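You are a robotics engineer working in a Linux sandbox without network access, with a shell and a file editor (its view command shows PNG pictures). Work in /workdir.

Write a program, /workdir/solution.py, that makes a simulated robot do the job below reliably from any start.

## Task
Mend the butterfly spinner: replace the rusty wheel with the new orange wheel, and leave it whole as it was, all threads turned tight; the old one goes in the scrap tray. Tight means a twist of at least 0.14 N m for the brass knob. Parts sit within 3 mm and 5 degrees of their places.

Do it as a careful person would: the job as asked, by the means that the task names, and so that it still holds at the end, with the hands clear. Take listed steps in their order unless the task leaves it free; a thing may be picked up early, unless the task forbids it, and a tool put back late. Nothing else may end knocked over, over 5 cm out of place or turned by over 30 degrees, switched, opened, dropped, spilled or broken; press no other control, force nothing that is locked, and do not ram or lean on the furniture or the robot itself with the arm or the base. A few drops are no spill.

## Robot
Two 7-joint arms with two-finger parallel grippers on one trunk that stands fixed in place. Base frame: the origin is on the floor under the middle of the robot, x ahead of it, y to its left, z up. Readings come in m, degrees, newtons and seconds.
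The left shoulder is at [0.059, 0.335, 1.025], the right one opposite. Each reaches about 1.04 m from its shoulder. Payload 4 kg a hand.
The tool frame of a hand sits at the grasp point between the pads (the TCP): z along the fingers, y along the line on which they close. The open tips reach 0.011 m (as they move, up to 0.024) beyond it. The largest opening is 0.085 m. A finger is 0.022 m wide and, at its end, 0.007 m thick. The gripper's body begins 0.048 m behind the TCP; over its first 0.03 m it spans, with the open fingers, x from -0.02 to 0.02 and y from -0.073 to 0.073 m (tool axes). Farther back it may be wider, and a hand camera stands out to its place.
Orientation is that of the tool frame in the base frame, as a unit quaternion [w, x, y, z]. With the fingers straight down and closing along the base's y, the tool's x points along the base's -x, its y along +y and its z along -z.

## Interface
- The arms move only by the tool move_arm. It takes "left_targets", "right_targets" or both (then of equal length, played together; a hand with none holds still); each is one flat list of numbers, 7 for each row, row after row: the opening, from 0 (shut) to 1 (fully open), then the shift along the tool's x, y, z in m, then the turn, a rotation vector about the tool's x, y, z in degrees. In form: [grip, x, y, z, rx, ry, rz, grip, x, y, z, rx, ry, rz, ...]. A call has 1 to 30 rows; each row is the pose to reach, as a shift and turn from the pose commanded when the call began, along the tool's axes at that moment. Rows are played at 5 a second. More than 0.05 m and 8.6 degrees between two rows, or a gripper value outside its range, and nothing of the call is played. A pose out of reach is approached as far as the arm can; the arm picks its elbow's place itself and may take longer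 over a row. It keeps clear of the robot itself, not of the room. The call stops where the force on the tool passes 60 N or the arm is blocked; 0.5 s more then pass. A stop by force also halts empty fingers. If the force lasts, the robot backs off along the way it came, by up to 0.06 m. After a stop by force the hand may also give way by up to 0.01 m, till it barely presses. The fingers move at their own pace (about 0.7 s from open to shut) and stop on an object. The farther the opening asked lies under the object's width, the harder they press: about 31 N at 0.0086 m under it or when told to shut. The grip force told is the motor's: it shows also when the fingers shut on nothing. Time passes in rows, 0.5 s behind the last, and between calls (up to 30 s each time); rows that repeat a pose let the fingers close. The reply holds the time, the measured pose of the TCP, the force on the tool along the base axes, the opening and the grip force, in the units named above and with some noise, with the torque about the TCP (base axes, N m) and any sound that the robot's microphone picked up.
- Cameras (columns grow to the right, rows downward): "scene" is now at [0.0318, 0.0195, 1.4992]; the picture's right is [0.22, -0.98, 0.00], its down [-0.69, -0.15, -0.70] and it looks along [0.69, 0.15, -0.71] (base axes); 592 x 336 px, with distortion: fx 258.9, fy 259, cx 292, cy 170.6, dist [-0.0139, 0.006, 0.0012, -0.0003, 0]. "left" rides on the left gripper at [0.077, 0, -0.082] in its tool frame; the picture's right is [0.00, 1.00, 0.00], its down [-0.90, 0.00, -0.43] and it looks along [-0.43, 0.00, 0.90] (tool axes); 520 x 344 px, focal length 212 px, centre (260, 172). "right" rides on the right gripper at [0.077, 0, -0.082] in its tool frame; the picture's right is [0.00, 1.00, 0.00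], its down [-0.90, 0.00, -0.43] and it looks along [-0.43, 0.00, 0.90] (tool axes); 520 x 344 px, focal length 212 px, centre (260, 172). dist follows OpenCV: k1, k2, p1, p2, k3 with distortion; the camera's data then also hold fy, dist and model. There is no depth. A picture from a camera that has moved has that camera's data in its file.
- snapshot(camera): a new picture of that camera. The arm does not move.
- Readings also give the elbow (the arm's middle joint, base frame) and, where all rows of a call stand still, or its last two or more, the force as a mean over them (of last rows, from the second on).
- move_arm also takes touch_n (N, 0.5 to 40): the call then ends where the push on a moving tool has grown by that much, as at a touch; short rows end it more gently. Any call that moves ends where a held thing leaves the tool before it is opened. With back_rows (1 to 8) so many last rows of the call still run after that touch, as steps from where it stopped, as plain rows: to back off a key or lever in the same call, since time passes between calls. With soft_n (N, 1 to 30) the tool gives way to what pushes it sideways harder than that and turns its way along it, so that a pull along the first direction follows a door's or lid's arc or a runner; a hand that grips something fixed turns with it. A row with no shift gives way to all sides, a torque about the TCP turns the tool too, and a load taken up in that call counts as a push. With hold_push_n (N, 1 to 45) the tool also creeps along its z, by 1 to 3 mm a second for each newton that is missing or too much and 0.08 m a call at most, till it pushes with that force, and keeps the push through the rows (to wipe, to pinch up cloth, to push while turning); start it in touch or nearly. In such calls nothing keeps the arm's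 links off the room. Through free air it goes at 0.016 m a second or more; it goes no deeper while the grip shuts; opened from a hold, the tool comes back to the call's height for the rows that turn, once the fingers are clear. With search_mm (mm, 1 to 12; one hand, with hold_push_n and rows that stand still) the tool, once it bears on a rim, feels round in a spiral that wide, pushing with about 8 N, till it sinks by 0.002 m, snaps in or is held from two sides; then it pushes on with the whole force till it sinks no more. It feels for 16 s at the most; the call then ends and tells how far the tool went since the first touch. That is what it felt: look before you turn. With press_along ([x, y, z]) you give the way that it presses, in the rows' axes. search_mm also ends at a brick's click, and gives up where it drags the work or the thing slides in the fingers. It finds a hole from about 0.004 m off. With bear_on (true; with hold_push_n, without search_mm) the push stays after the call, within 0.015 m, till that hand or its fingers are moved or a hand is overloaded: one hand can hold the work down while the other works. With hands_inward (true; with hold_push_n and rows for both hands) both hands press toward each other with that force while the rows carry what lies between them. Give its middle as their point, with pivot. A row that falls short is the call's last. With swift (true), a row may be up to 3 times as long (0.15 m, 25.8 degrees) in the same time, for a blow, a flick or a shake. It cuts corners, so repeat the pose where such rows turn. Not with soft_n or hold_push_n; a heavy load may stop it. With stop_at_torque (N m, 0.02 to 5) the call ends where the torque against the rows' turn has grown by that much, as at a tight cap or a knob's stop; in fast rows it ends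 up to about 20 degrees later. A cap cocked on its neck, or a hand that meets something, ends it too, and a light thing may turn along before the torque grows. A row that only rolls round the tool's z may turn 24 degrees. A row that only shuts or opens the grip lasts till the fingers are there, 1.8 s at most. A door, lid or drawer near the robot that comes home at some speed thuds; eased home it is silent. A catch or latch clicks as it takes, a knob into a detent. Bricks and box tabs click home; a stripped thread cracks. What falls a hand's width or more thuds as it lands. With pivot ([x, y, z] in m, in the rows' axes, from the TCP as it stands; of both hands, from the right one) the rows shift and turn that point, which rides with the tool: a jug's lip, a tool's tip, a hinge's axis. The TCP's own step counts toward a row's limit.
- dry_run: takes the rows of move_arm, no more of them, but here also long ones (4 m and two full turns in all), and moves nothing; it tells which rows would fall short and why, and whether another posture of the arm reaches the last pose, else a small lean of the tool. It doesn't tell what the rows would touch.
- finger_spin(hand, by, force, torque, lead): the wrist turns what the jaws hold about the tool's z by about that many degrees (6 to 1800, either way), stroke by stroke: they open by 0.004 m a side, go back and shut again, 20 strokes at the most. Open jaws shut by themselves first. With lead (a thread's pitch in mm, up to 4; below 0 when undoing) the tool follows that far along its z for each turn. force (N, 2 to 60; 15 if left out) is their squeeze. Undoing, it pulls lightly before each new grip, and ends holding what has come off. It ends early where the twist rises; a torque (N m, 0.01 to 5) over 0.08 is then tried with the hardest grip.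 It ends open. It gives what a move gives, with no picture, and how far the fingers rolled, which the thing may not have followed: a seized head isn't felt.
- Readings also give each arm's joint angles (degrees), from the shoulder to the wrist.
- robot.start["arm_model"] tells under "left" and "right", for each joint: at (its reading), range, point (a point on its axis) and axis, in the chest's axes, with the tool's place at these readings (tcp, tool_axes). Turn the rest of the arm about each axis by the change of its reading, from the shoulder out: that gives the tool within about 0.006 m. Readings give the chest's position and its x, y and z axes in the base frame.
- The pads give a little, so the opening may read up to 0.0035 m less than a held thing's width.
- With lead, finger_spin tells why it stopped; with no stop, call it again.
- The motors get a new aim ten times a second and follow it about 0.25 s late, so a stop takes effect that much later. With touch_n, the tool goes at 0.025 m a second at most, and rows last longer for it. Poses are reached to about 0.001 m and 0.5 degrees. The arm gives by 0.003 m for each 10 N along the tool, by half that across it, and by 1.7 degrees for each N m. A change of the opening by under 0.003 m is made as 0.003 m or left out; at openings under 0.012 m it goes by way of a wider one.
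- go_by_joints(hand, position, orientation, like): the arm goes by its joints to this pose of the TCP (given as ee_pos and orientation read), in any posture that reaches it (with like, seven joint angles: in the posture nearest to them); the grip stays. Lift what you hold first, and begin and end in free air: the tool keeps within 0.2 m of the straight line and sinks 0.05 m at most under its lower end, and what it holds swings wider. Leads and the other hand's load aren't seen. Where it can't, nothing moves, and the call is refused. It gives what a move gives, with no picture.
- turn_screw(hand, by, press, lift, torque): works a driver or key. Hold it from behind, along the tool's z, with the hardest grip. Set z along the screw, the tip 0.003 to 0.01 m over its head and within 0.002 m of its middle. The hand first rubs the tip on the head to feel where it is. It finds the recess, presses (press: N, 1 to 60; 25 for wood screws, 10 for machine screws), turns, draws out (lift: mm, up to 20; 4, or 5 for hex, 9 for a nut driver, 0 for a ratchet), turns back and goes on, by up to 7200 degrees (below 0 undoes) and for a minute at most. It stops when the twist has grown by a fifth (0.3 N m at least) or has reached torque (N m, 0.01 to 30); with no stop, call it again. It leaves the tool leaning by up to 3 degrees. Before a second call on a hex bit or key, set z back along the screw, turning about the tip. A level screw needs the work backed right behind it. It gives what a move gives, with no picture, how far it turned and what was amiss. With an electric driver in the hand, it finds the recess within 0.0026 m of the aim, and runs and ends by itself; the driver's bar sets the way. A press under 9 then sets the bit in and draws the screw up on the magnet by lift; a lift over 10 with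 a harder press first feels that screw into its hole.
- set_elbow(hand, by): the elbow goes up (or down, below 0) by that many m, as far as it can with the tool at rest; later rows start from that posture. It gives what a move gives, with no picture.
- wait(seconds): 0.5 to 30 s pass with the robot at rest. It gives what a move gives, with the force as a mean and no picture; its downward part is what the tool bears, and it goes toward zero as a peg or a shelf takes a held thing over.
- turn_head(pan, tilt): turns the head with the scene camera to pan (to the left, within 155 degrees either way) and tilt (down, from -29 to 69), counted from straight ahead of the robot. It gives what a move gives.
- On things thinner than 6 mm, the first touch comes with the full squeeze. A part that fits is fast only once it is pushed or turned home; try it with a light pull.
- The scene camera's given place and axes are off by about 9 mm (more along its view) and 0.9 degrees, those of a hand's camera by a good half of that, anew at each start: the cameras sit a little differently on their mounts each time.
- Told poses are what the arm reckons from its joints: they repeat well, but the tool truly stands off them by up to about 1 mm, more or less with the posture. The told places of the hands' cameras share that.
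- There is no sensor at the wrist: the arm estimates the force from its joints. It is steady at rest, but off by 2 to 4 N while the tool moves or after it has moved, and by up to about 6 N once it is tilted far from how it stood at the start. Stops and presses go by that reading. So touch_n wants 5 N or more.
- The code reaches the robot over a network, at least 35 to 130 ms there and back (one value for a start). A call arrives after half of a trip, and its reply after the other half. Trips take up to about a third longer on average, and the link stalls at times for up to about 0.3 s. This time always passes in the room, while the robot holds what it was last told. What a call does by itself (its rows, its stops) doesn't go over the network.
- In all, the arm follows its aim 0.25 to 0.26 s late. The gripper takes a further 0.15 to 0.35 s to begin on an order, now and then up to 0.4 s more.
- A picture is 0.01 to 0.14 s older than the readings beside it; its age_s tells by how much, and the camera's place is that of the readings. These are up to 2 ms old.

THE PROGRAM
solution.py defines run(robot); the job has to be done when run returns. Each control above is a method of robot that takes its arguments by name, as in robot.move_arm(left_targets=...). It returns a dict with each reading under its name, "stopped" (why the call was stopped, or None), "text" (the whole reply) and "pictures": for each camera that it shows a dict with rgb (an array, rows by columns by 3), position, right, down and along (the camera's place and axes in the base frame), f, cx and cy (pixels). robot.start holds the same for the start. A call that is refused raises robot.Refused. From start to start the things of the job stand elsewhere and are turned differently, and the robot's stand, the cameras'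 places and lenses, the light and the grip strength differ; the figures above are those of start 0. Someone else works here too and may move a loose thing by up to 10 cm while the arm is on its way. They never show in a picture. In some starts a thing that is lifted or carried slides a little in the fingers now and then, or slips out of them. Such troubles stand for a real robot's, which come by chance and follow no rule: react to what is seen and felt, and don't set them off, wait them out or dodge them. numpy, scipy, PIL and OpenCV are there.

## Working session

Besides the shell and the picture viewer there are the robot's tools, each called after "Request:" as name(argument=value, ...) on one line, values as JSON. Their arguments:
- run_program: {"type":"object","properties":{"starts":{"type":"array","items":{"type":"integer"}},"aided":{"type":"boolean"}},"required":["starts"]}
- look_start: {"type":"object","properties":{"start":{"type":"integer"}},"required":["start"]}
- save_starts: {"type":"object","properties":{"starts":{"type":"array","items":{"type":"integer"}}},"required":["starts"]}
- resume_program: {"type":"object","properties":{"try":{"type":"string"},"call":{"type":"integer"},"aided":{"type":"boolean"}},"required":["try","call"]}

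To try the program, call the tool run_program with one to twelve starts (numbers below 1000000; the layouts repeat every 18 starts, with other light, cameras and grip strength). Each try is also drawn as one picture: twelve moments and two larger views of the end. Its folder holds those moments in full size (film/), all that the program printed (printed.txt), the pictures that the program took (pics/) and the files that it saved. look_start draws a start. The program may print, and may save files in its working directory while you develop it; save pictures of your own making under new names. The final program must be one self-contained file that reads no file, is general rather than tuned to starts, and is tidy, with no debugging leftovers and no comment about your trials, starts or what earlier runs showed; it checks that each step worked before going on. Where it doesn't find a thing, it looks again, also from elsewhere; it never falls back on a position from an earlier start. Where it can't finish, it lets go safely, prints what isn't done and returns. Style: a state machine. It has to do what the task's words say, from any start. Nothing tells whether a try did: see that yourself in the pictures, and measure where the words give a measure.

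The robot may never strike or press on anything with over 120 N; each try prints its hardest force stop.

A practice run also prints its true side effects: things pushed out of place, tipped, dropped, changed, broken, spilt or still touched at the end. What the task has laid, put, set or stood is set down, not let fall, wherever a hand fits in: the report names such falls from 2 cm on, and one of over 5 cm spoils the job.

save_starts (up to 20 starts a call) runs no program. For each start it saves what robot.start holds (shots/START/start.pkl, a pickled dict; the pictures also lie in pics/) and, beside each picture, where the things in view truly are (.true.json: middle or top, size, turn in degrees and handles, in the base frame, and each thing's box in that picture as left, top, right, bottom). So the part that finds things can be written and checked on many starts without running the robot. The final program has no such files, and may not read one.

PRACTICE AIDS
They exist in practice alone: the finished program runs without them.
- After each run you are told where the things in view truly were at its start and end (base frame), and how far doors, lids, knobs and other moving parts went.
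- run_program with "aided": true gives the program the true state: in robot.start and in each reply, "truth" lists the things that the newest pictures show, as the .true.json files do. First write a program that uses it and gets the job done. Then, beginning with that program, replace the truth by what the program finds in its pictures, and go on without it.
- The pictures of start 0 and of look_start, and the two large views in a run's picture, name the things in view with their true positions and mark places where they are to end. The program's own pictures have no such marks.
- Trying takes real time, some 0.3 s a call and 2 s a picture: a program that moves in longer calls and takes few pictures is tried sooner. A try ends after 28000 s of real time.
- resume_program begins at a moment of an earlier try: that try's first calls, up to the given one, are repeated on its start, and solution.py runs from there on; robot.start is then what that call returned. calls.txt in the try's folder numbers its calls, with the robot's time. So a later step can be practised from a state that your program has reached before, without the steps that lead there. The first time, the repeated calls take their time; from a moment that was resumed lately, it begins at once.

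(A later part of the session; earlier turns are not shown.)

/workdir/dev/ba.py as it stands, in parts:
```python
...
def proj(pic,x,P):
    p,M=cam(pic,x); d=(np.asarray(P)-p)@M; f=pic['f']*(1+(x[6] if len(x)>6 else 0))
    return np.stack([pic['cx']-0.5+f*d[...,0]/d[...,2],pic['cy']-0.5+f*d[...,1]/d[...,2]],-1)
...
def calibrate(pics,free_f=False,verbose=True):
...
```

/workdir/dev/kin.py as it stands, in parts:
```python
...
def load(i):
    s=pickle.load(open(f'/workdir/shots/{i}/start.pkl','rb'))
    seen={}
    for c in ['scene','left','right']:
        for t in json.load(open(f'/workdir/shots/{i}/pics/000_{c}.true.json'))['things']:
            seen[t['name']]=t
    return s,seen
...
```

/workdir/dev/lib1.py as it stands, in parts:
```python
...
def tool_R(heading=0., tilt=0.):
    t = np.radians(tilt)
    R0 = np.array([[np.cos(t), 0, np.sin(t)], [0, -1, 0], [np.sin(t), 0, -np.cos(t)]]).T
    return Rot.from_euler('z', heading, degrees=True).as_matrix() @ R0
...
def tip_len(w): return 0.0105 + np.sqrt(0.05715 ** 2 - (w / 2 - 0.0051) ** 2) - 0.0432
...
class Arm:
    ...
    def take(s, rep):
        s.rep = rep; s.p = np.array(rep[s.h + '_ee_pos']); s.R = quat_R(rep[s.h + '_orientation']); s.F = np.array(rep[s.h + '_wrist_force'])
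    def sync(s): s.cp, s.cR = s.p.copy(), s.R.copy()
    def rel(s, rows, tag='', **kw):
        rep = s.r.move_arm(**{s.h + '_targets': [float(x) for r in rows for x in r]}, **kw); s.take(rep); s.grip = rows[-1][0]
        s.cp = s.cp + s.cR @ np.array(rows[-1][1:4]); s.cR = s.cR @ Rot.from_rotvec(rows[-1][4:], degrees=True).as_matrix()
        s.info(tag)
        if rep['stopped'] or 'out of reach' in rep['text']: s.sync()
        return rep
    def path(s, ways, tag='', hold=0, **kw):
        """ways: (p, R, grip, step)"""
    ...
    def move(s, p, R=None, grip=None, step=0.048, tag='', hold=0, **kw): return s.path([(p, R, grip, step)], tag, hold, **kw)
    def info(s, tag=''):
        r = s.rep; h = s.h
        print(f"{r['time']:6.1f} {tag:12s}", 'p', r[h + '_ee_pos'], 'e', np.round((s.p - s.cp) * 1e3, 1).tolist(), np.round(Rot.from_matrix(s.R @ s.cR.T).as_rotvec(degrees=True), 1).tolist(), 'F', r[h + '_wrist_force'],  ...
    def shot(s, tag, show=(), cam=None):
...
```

View /workdir/tmp/a.png

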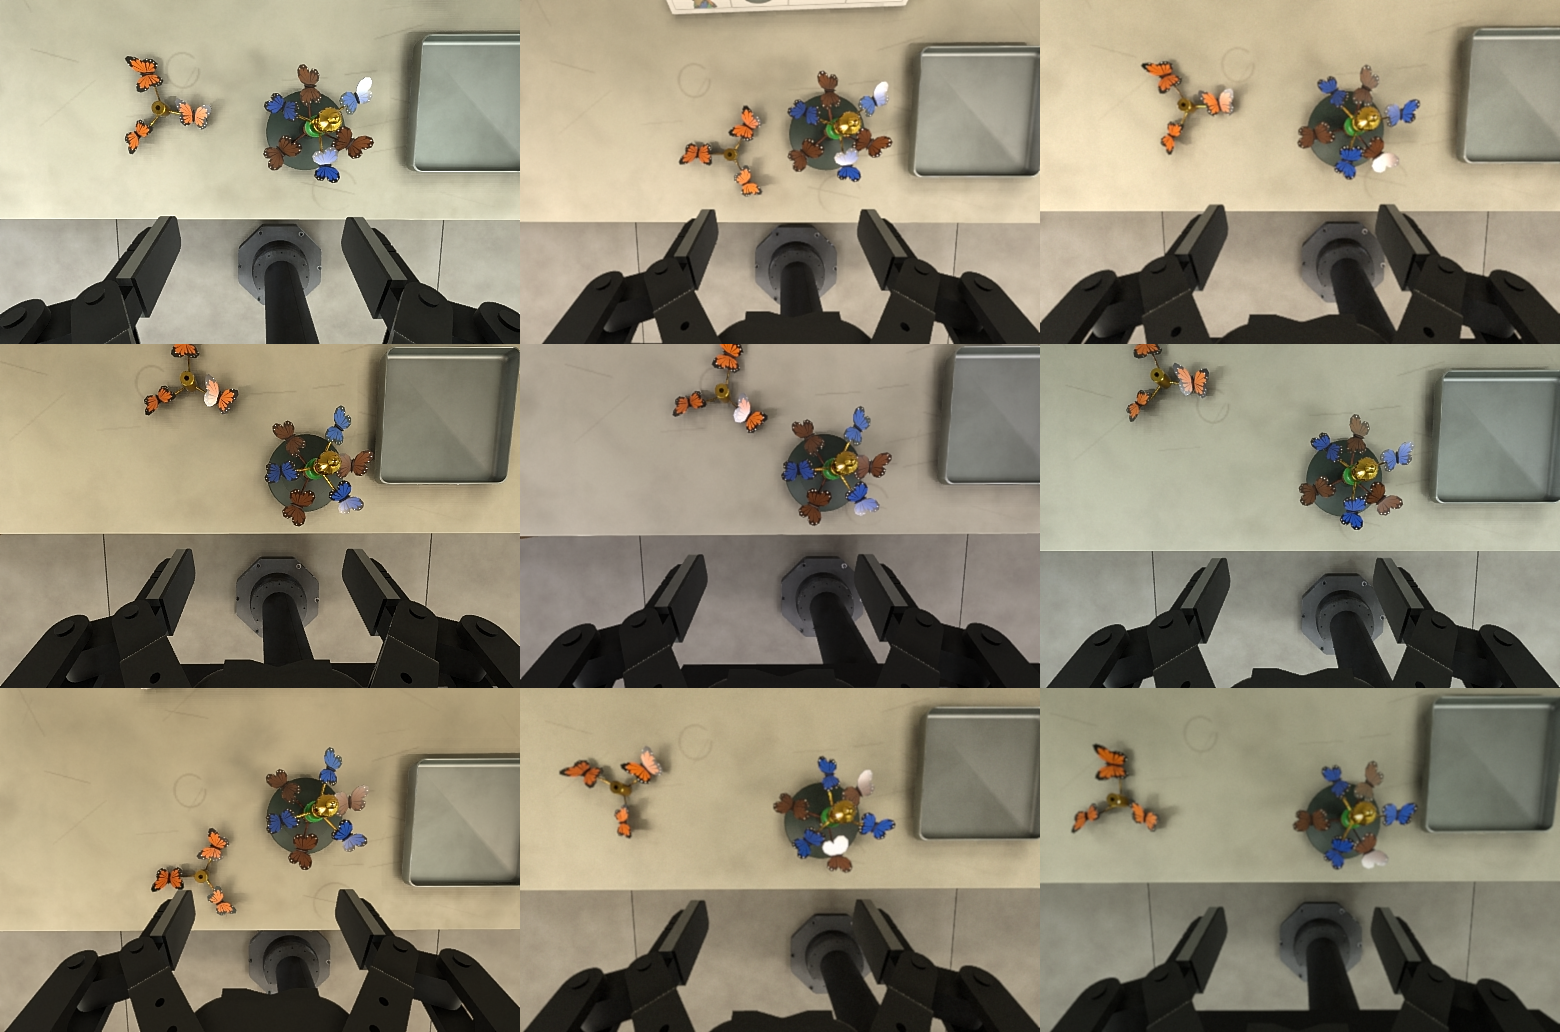

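View /workdir/tmp/b.png

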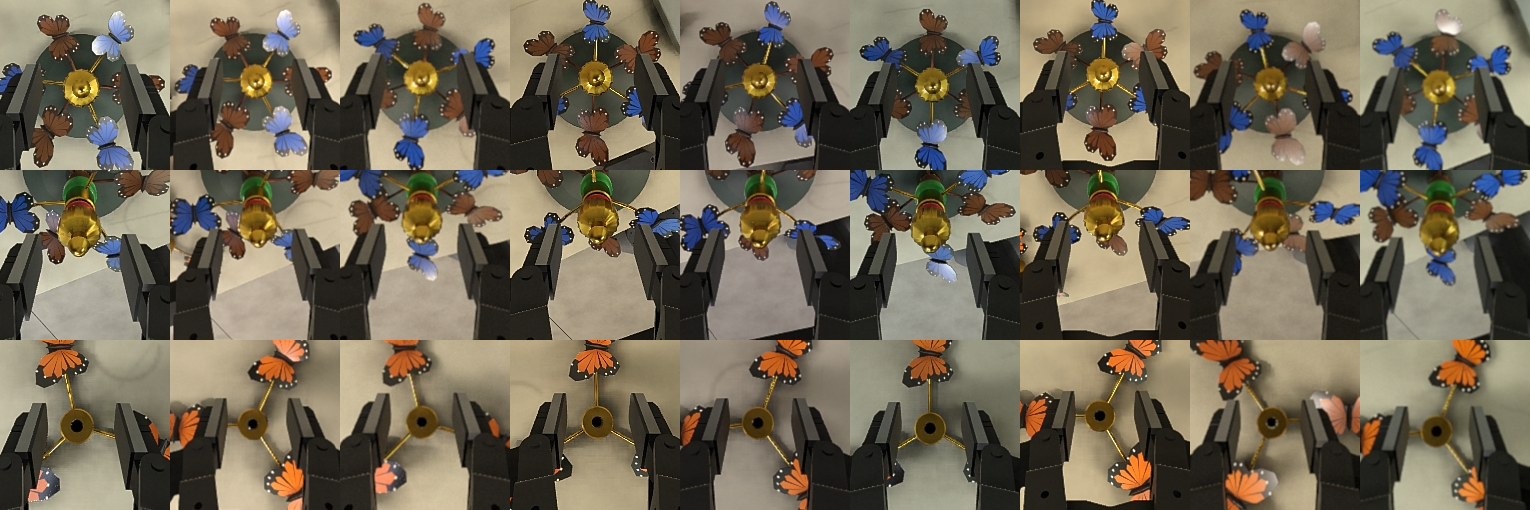

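```bash
cd /workdir; cat > dev/t_fing.py <<'EOF'
import sys; sys.path.insert(0,'/workdir/dev')
from ba import *
from lib1 import tip_len
import glob
X={}
for r in sorted(glob.glob('runs/007_*')):
    v=pickle.load(open(r+'/views.pkl','rb')); s=pickle.load(open(r+'/start.pkl','rb'))['start']
    print(r,end=' '); X[r]=calibrate([d['pic'] for d in v]+[s['pictures']['left']])
pickle.dump(X,open('tmp/X.pkl','wb'))
ims=[]
for r,tag in (('runs/007_start25','over'),('runs/007_start25','w_high')):
    d=[d for d in pickle.load(open(r+'/views.pkl','rb')) if d['tag']==tag][0]
    im=d['pic']['rgb'][:,:,::-1]; im=(255*(im/255.)**0.6).astype(np.uint8)
    S=5; im=cv2.resize(im,None,fx=S,fy=S,interpolation=cv2.INTER_CUBIC)
    w=d['w']; t=tip_len(w)
    for sg in (-1,1):
        for a in (-0.011,0.011):
            for b in (0,0.007):
                for c in (0,-0.0375):
                    uv=proj(d['pic'],X[r],d['p']+d['R']@[a,sg*(w/2+b),t+c]); cv2.circle(im,tuple(((uv+0.5)*S).astype(int)),3,(0,0,255),-1)
    ims.append(im[190*S:,110*S:420*S])
cv2.imwrite('tmp/a.png',np.vstack(ims))
EOF
python3 dev/t_fing.py | cut -c1-150
```

```text
runs/007_start20 12 232 med 0.175 mm [-2.13 -1.21  5.46] deg [ 0.009 -0.089 -0.197] [] sd [0.57 0.56 0.48 0.79 0.98 0.7 ]
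runs/007_start22 9 214 med 0.141 mm [ -2.95  -0.28 -11.71] deg [-0.074 -0.529  0.074] [] sd [0.54 0.93 0.91 1.48 1.06 1.  ]
runs/007_start24 9 120 med 0.183 mm [-0.31  3.53 -3.03] deg [ 0.078 -0.475  0.143] [] sd [0.71 0.79 0.79 1.28 1.03 1.09]
runs/007_start25 11 241 med 0.53 mm [-4.    8.82 -0.46] deg [ 0.23  -0.141  0.052] [] sd [0.5  1.09 0.87 1.57 0.9  1.01]
runs/007_start27 11 225 med 0.293 mm [ 1.01 -0.93 -3.82] deg [-0.363 -0.1   -0.07 ] [] sd [0.6  0.67 0.42 0.94 0.93 0.82]
runs/007_start29 7 152 med 0.279 mm [-0.23 -1.77 -9.76] deg [ 0.364 -0.179  0.085] [] sd [0.76 1.17 1.3  1.86 0.88 1.45]
runs/007_start30 10 157 med 0.268 mm [ -3.91   2.46 -10.74] deg [-0.441  0.015  0.265] [] sd [0.63 1.21 1.05 1.83 1.23 1.52]
runs/007_start32 7 104 med 0.139 mm [ 0.43 -3.89 -9.9 ] deg [-0.293  0.147  0.225] [] sd [0.56 0.94 1.23 1.23 0.96 0.91]
runs/007_start35 3 36 med 0.152 mm [ -0.45  -5.37 -21.4 ] deg [-0.526  0.204  0.597] [] sd [1.09 2.32 3.17 3.87 1.63 5.51]
```

View /workdir/tmp/a.png

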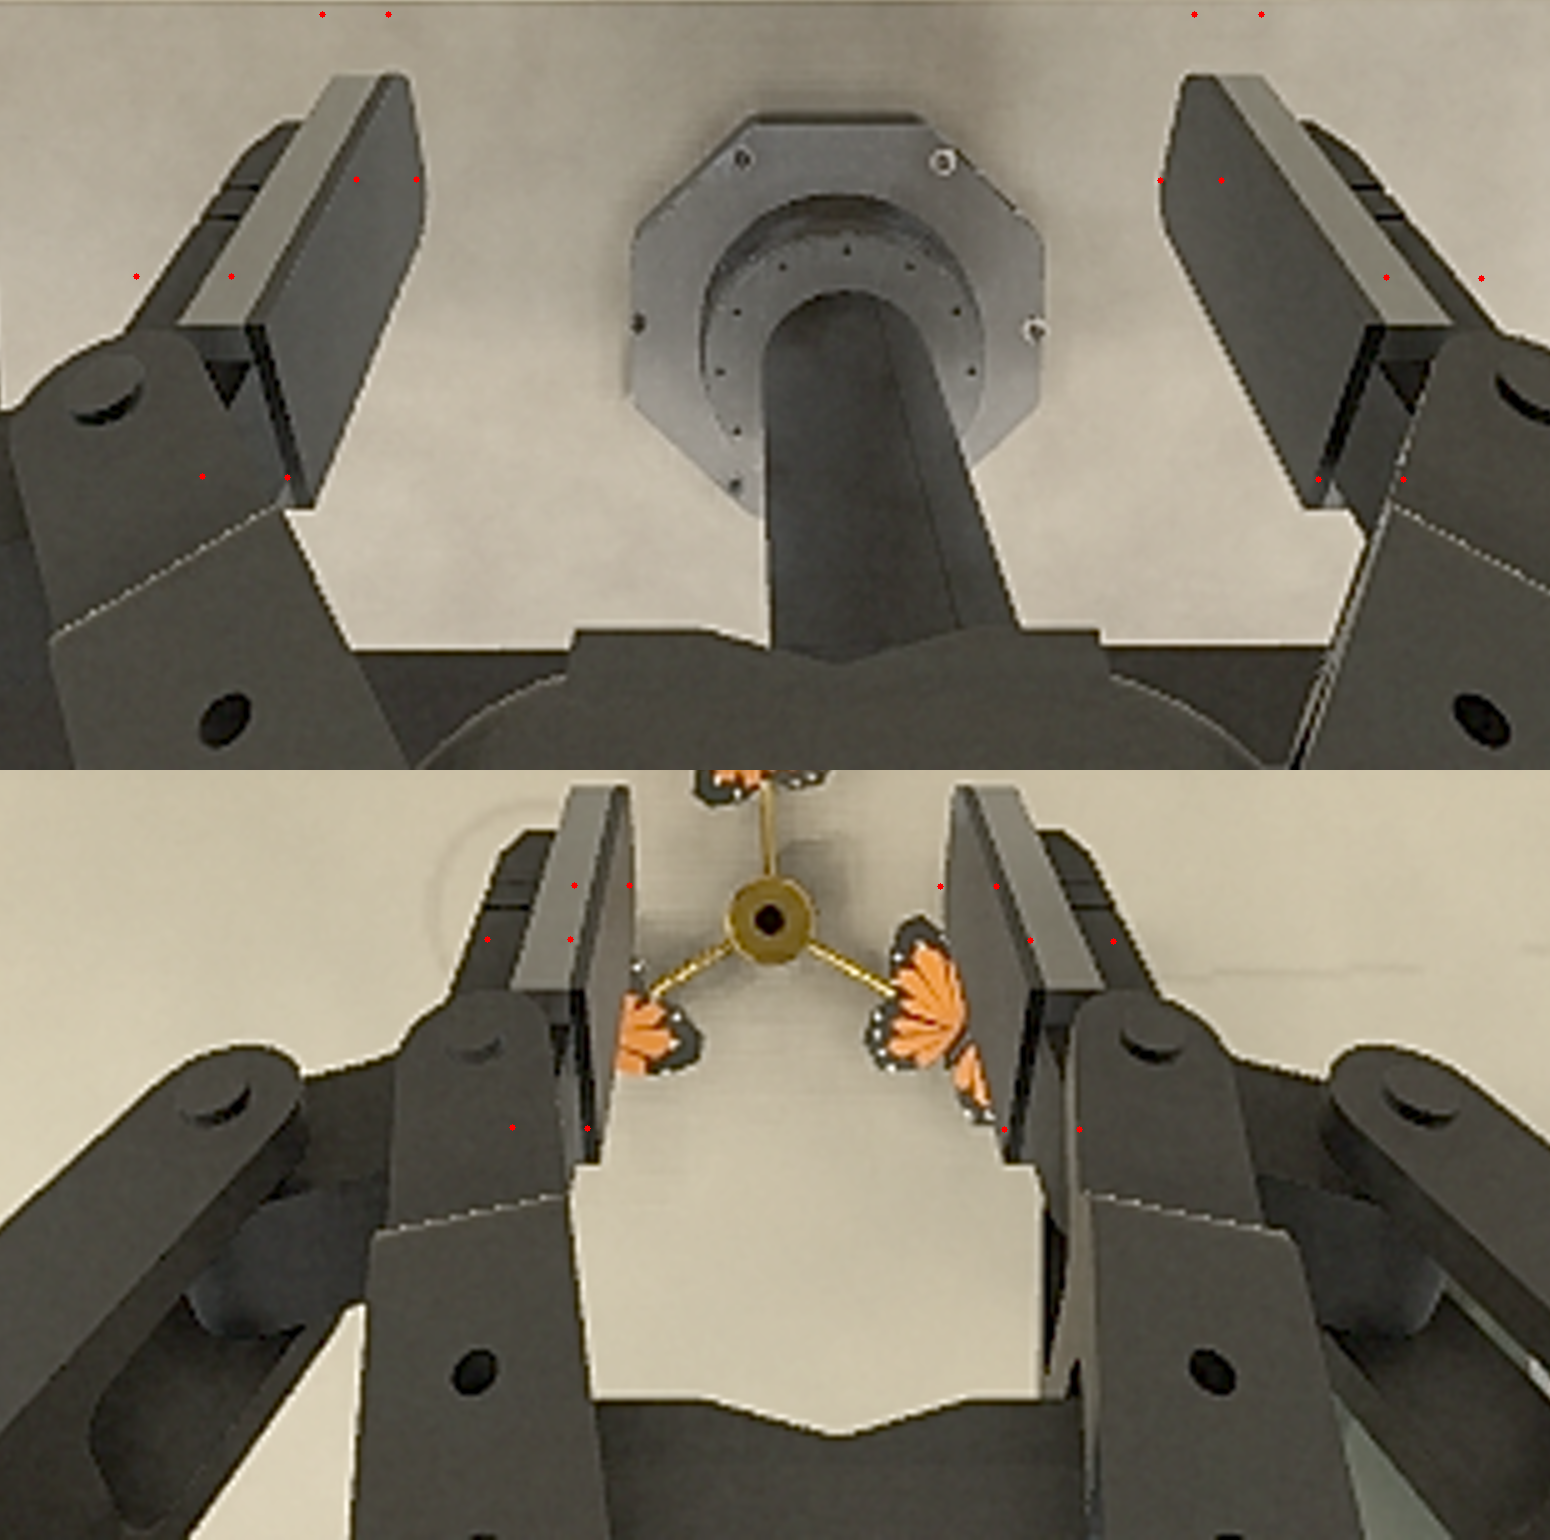

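```bash
cd /workdir; cat dev/lib1.py > solution.py; cat >> solution.py <<'EOF'

import sys
UP = np.array([0, 0, 1.])
PARTS = {'red': (0.022, 0.002, 0.860), 'blue': (0.022, 0.0095, 0.836)}
def tcp(name, xy, z, R):
    w, low, _ = PARTS[name]
    return np.array([xy[0], xy[1], z + low]) - R @ np.array([-0.011, 0, tip_len(w)]) - 0.001 * np.array([R[0, 0], R[1, 0], 0])
def run(robot):
    so = sys.stdout; sys.stdout = open('log.txt', 'w', buffering=1)
    try: job(robot)
    finally: sys.stdout = so
def job(robot):
    T = {t['name']: t for t in robot.start['truth']}
    c = np.array(T['cast iron spinner foot']['centre']); c[2] = 0
    var = {714: 0, 602: 1, 678: 2, 670: 3}[int(round(c[0] * 1000))]
    L = Arm(robot, 'left')
    def fine(p, tag):
        L.move(p, tag=tag)
        for k in range(2):
            e = p - L.p
            if np.abs(e).max() < 0.00035: break
            L.move(L.cp + e, tag=tag + '+')
    def roll(g, dz0, dz1, a):
        n = int(np.ceil(abs(a) / 23.5))
        return [[g, 0, 0, -(dz0 + (dz1 - dz0) * i / n), 0, 0, a * i / n] for i in range(1, n + 1)]
    hd = np.degrees(np.arctan2(c[1] - 0.335, c[0] - 0.059))
    p = np.array([c[0] - 0.08, c[1] + 0.08, 1.04]); d = L.cR.T @ (p - L.cp)
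    L.rel([[1, *(d * k / 12), 0, 0, -180 * k / 12] for k in range(1, 13)], 'roll', swift=True); L.shot('over')
    RT = tool_R(hd + 10, 38)
    L.move(tcp('red', c, 0.92, RT), RT, grip=0.5, tag='knob_tilt'); L.shot('knob_tilt')
    L.move([c[0], c[1], 0.92], tool_R(hd, 0), tag='vert'); L.shot('knob_vert')
    L.rel(roll(0.47, 0, -0.02, 135), 'wind'); z = 0.9
    for k in range(12):
        L.rel([[0, 0, 0, 0, 0, 0, 0]] + roll(0, 0.0025, 0.00325, -270), f'turn{k}'); z += 0.00075
        if k in (0, 3): L.shot(f'turn{k}', ('knob', 'foot'))
        if L.p[2] > z + 0.0015: break
        L.rel([[0.47, 0, 0, 0.0025, 0, 0, 0]] + roll(0.47, -0.0025, -0.0025, 270), 'back')
    L.shot('free', ('knob', 'foot'))
    L.rel(roll(0, 0.003, 0.008, 135), 'lift'); T = L.shot('knob_held', ('knob',))
    inhand = L.p[2] - T['brass knob']['foot_top_z'][0]
    ks = np.array([0.60, c[1] + (0.17 if var else 0.4)]); rs = ks + [-0.02, 0.08]; RK = tool_R(10, 0); RP = tool_R(10, 38)
    if var == 3: ks, rs = np.array([0.60, 0.39]), np.array([0.59, 0.46])
    L.path([([*ks, 0.92], RK, None, 0.048), ([*ks, 0.74 + inhand + 0.004], None, None, 0.04)], 'knob_over'); L.shot('knob_over')
    L.move(L.cp - UP * 0.008, step=0.004, tag='knob_touch', touch_n=5)
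    L.path([(L.cp, None, 0.5, 1), (L.cp + UP * 0.03, None, None, 0.04)], 'open'); L.shot('knob_parked', ('knob',))
    def rise(z): return ([L.cp[0], L.cp[1], max(L.cp[2], z)], None, None, 0.048)
    fw = np.array([RT[0, 0], RT[1, 0], 0]); fw /= np.linalg.norm(fw); sd = np.cross(UP, fw)
    for name in ['red', 'blue']:
        w, low, zb = PARTS[name]; op = (w + 0.016) / 0.085
        top = tcp(name, c, 0.890, RT)
        L.path([rise(0.93), (top, RT, op, 0.048)], name + '_above'); L.shot(name + '_above', (name, 'foot'))
        L.move(tcp(name, c, zb, RT), step=0.025, tag=name + '_down')
        L.move(L.cp, grip=0, tag='shut'); base = L.p.copy(); L.shot(name + '_grip', (name, 'foot'))
        up = base + UP * (0.889 - zb)
        L.move(up, step=0.02, tag='lift'); L.shot(name + '_lift', (name, 'foot'))
        L.move(up - fw * 0.03, tag='short'); L.shot(name + '_short', (name,))
        for off in (0.001, 0.0016, 0.0022, 0.003):
            fine(up + off * [fw, -fw, sd, -sd][var], f'off{off}'); L.shot(f'{name}_off{off}', (name,))
            L.move(L.cp - UP * 0.018, step=0.005, tag='probe', touch_n=6); L.shot(f'{name}_probe{off}', (name, 'foot'))
            st = L.rep['stopped']
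            L.move(up, tag='up')
            if st: break
        if name == 'red':
            L.path([(tcp(name, rs, 0.895, RP), RP, None, 0.048), (tcp(name, rs, 0.744, RP), RP, None, 0.04)], 'over'); L.shot(name + '_over', (name,))
            L.move(L.cp - UP * 0.008, step=0.004, tag='touch', touch_n=5)
            L.path([(L.cp, None, op, 1), (L.cp + UP * 0.04, None, None, 0.04)], 'open'); L.shot(name + '_parked', (name,))
        else:
            fine(up, 'centre'); L.move(L.cp - UP * (0.889 - zb + 0.003), step=0.005, tag='seat', touch_n=7)
            L.path([(L.cp, None, op, 1), (top, None, None, 0.03)], 'open'); L.shot('blue_back', ('blue', 'foot'))
    L.path([(tcp('red', rs, 0.895, RP), RP, None, 0.048), (tcp('red', rs, 0.775, RP), RP, None, 0.048)], 'to red'); T = L.shot('red_again', ('red',))
    rs = T['red bead']['centre']
    L.move(tcp('red', rs, 0.74, RP), step=0.02, tag='down'); L.move(L.cp, grip=0, tag='shut')
    L.path([rise(0.92), (tcp('red', c, 0.889, RT), RT, None, 0.048)], 'carry'); T = L.shot('red_hover', ('red', 'foot'))
    fine(L.p + np.r_[c[:2] - T['red bead']['centre'][:2], 0], 'aim')
    L.move(L.cp - UP * 0.032, step=0.005, tag='seat', touch_n=7)
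    L.path([(L.cp, None, 0.45, 1), (L.cp + UP * 0.04, None, None, 0.03)], 'open'); L.shot('red_back', ('red', 'foot', 'wheel'))
    L.path([(tcp('red', ks, 0.895, RP), RP, 0.52, 0.048), (tcp('red', ks, 0.79, RP), RP, None, 0.048)], 'to knob'); T = L.shot('knob_again', ('knob',))
    ks = T['brass knob']['centre'][:2]
    L.path([([*ks, 0.81], RK, None, 0.048), ([*ks, 0.765], None, None, 0.02)], 'down'); L.move(L.cp, grip=0, tag='shut'); inhand = L.p[2] - 0.74; L.shot('knob_grip2')
    L.path([rise(0.92), ([c[0] - 0.03, c[1], 0.916], tool_R(hd, 0), None, 0.048)], 'carry'); L.shot('knob_short', ('knob',))
    L.move([c[0], c[1], 0.889 + inhand], tag='hover'); L.rel(roll(0, 0, 0, -135), 'wind'); T = L.shot('knob_hover', ('knob', 'foot'))
    aim = L.p + np.r_[c[:2] - T['brass knob']['centre'][:2], 0]
    for off in (0.003, 0.002, 0.001, 0):
        fine(aim + off * [fw, -fw, sd, -sd][var], f'off{off}')
        L.move(L.cp - UP * 0.011, step=0.004, tag='probe', touch_n=6); L.shot(f'knob_probe{off}', ('knob', 'foot'))
        print('    knob bottom', L.p[2] - inhand)
        if L.p[2] - inhand < 0.8825: break
        L.move(aim, tag='up')
    L.move(L.cp + np.r_[aim[:2] - L.p[:2], 0], tag='centre')
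    for k in range(11):
        pre = 0.001 if k == 0 else 0
        L.rel([[0, 0, 0, 0, 0, 0, 0]] + roll(0, -pre, -pre - 0.00075, 270), f'screw{k}', stop_at_torque=0.12); st = L.rep['stopped']
        T = L.shot(f'screw{k}', ('knob', 'foot'))
        if k == 0:
            L.rel([[0, 0, 0, -0.0035, 0, 0, 0]], 'pull'); L.rel([[0, 0, 0, 0.0025, 0, 0, 0]], 'unpull')
        if st: break
        if var < 2 and T['brass knob']['foot_top_z'][0] < 0.8755: break
        L.rel([[0.47, 0, 0, 0, 0, 0, 0]] + roll(0.47, 0, 0, -270), 'back')
    j7 = L.rep['left_joint angles'][6]
    L.rel([[0.47, 0, 0, 0, 0, 0, 0]] + roll(0.47, 0, 0, -j7 - 40), 'back')
    if var < 2:
        for tq in ([0.2, 0.3] if var == 0 else [0.16, 0.25]):
            rep = robot.finger_spin(hand='left', by=300, force=20, torque=tq, lead=1.0); L.take(rep); L.sync(); L.info(f'fspin{tq}'); L.shot('fspin', ('knob', 'foot'))
    L.rel([[0, 0, 0, 0, 0, 0, 0]] * 4, 'shut')
    for k in range(14):
        L.rel([[0, 0, 0, 0, 0, 0, 3]] * 2, f'step{k}'); L.shot('step', ('knob', 'foot'))
    L.path([(L.cp, None, 0.5, 1), (L.cp + UP * 0.02, None, None, 0.04)], 'open'); L.shot('end', ('knob', 'foot'))
EOF
```

```text
(no output)
```

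Request:
run_program(starts=[48,43,47,50], aided=true)

```text
start 48: the program crashed; ended at 8 s after 7 calls; force stops 0; side effects: none; picture: runs/008_start48/film.png
truly, at the start (base frame, m): cast iron spinner foot middle [0.714, 0.079, 0.812], turned -74.0 degrees; new orange wheel middle [0.606, 0.286, 0.756], turned 94.0 degrees; green bead middle [0.714, 0.079, 0.826], turned -74.0 degrees; blue wheel middle [0.728, 0.074, 0.85], turned -14.0 degrees; brass knob middle [0.714, 0.079, 0.892], turned -74.0 degrees; rusty wheel middle [0.717, 0.062, 0.807], turned -74.0 degrees; spinner scrap top [0.698, -0.23, 0.744], turned -90.0 degrees
truly, at the end (base frame, m): cast iron spinner foot middle [0.714, 0.079, 0.812], turned -74.0 degrees; new orange wheel middle [0.606, 0.286, 0.756], turned 94.0 degrees; green bead middle [0.714, 0.079, 0.826], turned -74.0 degrees; blue wheel middle [0.728, 0.074, 0.85], turned -14.0 degrees; red bead middle [0.714, 0.079, 0.867], turned -74.0 degrees; brass knob middle [0.714, 0.079, 0.892], turned -74.0 degrees; rusty wheel middle [0.717, 0.062, 0.807], turned -74.0 degrees; spinner scrap top [0.698, -0.23, 0.744], turned -90.0 degrees; scrap tray middle [0.698, -0.23, 0.752], turned -90.0 degrees; leaflet middle [1.053, 0.17, 0.873], turned -85.0 degrees
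Traceback (most recent call last):
  File "solution.py", line 65, in run
    try: job(robot)
         ~~~^^^^^^^
  File "solution.py", line 87, in job
    L.rel(roll(0.47, 0, -0.02, 135), 'wind'); z = 0.9
    ~~~~~^^^^^^^^^^^^^^^^^^^^^^^^^^^^^^^^^^^
  File "solution.py", line 24, in rel
    rep = s.r.move_arm(**{s.h + '_targets': [float(x) for r in rows for x in r]}, **kw); s.take(rep); s.grip = rows[-1][0]
Refused: row 1 steps farther than a row can; nothing moved

start 43: the program crashed; ended at 8 s after 7 calls; force stops 0; side effects: none; picture: runs/008_start43/film.png
truly, at the start (base frame, m): cast iron spinner foot middle [0.602, 0.015, 0.812], turned -83.0 degrees; new orange wheel middle [0.757, 0.238, 0.756], turned 122.0 degrees; green bead middle [0.602, 0.015, 0.826], turned -83.0 degrees; blue wheel middle [0.615, 0.008, 0.85], turned -23.0 degrees; brass knob middle [0.602, 0.015, 0.892], turned -83.0 degrees; rusty wheel middle [0.602, -0.002, 0.807], turned -83.0 degrees; spinner scrap top [0.698, -0.23, 0.744], turned -90.0 degrees
truly, at the end (base frame, m): cast iron spinner foot middle [0.602, 0.015, 0.812], turned -83.0 degrees; new orange wheel middle [0.757, 0.238, 0.756], turned 122.0 degrees; green bead middle [0.602, 0.015, 0.826], turned -83.0 degrees; blue wheel middle [0.615, 0.008, 0.85], turned -23.0 degrees; red bead middle [0.602, 0.015, 0.867], turned -83.0 degrees; brass knob middle [0.602, 0.015, 0.892], turned -83.0 degrees; rusty wheel middle [0.602, -0.002, 0.807], turned -83.0 degrees; spinner scrap top [0.698, -0.23, 0.744], turned -90.0 degrees; scrap tray middle [0.698, -0.23, 0.752], turned -90.0 degrees
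Traceback (most recent call last):
  File "solution.py", line 65, in run
    try: job(robot)
         ~~~^^^^^^^
  File "solution.py", line 87, in job
    L.rel(roll(0.47, 0, -0.02, 135), 'wind'); z = 0.9
    ~~~~~^^^^^^^^^^^^^^^^^^^^^^^^^^^^^^^^^^^
  File "solution.py", line 24, in rel
    rep = s.r.move_arm(**{s.h + '_targets': [float(x) for r in rows for x in r]}, **kw); s.take(rep); s.grip = rows[-1][0]
Refused: row 1 steps farther than a row can; nothing moved

start 47: the program crashed; ended at 7 s after 7 calls; force stops 0; side effects: none; picture: runs/008_start47/film.png
truly, at the start (base frame, m): cast iron spinner foot middle [0.678, 0.149, 0.812], turned -128.0 degrees; new orange wheel middle [0.847, 0.491, 0.756], turned 140.0 degrees; green bead middle [0.678, 0.149, 0.826], turned -128.0 degrees; blue wheel middle [0.682, 0.135, 0.85], turned -68.0 degrees; brass knob middle [0.678, 0.149, 0.892], turned -128.0 degrees; rusty wheel middle [0.666, 0.137, 0.807], turned -128.0 degrees; spinner scrap top [0.748, -0.13, 0.744], turned -90.0 degrees
truly, at the end (base frame, m): cast iron spinner foot middle [0.678, 0.149, 0.812], turned -128.0 degrees; new orange wheel middle [0.847, 0.491, 0.756], turned 140.0 degrees; green bead middle [0.678, 0.149, 0.826], turned -128.0 degrees; blue wheel middle [0.682, 0.135, 0.85], turned -68.0 degrees; red bead middle [0.678, 0.149, 0.867], turned -128.0 degrees; brass knob middle [0.678, 0.149, 0.892], turned -128.0 degrees; rusty wheel middle [0.666, 0.137, 0.807], turned -128.0 degrees; spinner scrap top [0.748, -0.13, 0.744], turned -90.0 degrees; scrap tray middle [0.748, -0.13, 0.752], turned -90.0 degrees; leaflet middle [1.058, 0.117, 0.873], turned -94.0 degrees
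Traceback (most recent call last):
  File "solution.py", line 65, in run
    try: job(robot)
         ~~~^^^^^^^
  File "solution.py", line 87, in job
    L.rel(roll(0.47, 0, -0.02, 135), 'wind'); z = 0.9
    ~~~~~^^^^^^^^^^^^^^^^^^^^^^^^^^^^^^^^^^^
  File "solution.py", line 24, in rel
    rep = s.r.move_arm(**{s.h + '_targets': [float(x) for r in rows for x in r]}, **kw); s.take(rep); s.grip = rows[-1][0]
Refused: row 1 steps farther than a row can; nothing moved

start 50: the program crashed; ended at 7 s after 7 calls; force stops 0; side effects: none; picture: runs/008_start50/film.png
truly, at the start (base frame, m): cast iron spinner foot middle [0.67, 0.21, 0.812], turned -48.0 degrees; new orange wheel middle [0.734, 0.563, 0.756], turned -56.0 degrees; green bead middle [0.67, 0.21, 0.826], turned -48.0 degrees; blue wheel middle [0.685, 0.212, 0.85], turned 12.0 degrees; red bead middle [0.67, 0.21, 0.867], turned -48.0 degrees; brass knob middle [0.67, 0.21, 0.892], turned -48.0 degrees; rusty wheel middle [0.68, 0.197, 0.807], turned -48.0 degrees; spinner scrap top [0.748, -0.08, 0.744], turned -90.0 degrees
truly, at the end (base frame, m): cast iron spinner foot middle [0.67, 0.21, 0.812], turned -48.0 degrees; new orange wheel middle [0.734, 0.563, 0.756], turned -56.0 degrees; green bead middle [0.67, 0.21, 0.826], turned -48.0 degrees; blue wheel middle [0.685, 0.212, 0.85], turned 12.0 degrees; red bead middle [0.67, 0.21, 0.867], turned -48.0 degrees; brass knob middle [0.67, 0.21, 0.892], turned -48.0 degrees; rusty wheel middle [0.68, 0.197, 0.807], turned -48.0 degrees; spinner scrap top [0.748, -0.08, 0.744], turned -90.0 degrees; scrap tray middle [0.748, -0.08, 0.752], turned -90.0 degrees; leaflet middle [1.054, 0.238, 0.873], turned -97.0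 degrees
Traceback (most recent call last):
  File "solution.py", line 65, in run
    try: job(robot)
         ~~~^^^^^^^
  File "solution.py", line 87, in job
    L.rel(roll(0.47, 0, -0.02, 135), 'wind'); z = 0.9
    ~~~~~^^^^^^^^^^^^^^^^^^^^^^^^^^^^^^^^^^^
  File "solution.py", line 24, in rel
    rep = s.r.move_arm(**{s.h + '_targets': [float(x) for r in rows for x in r]}, **kw); s.take(rep); s.grip = rows[-1][0]
Refused: row 1 steps farther than a row can; nothing moved
```

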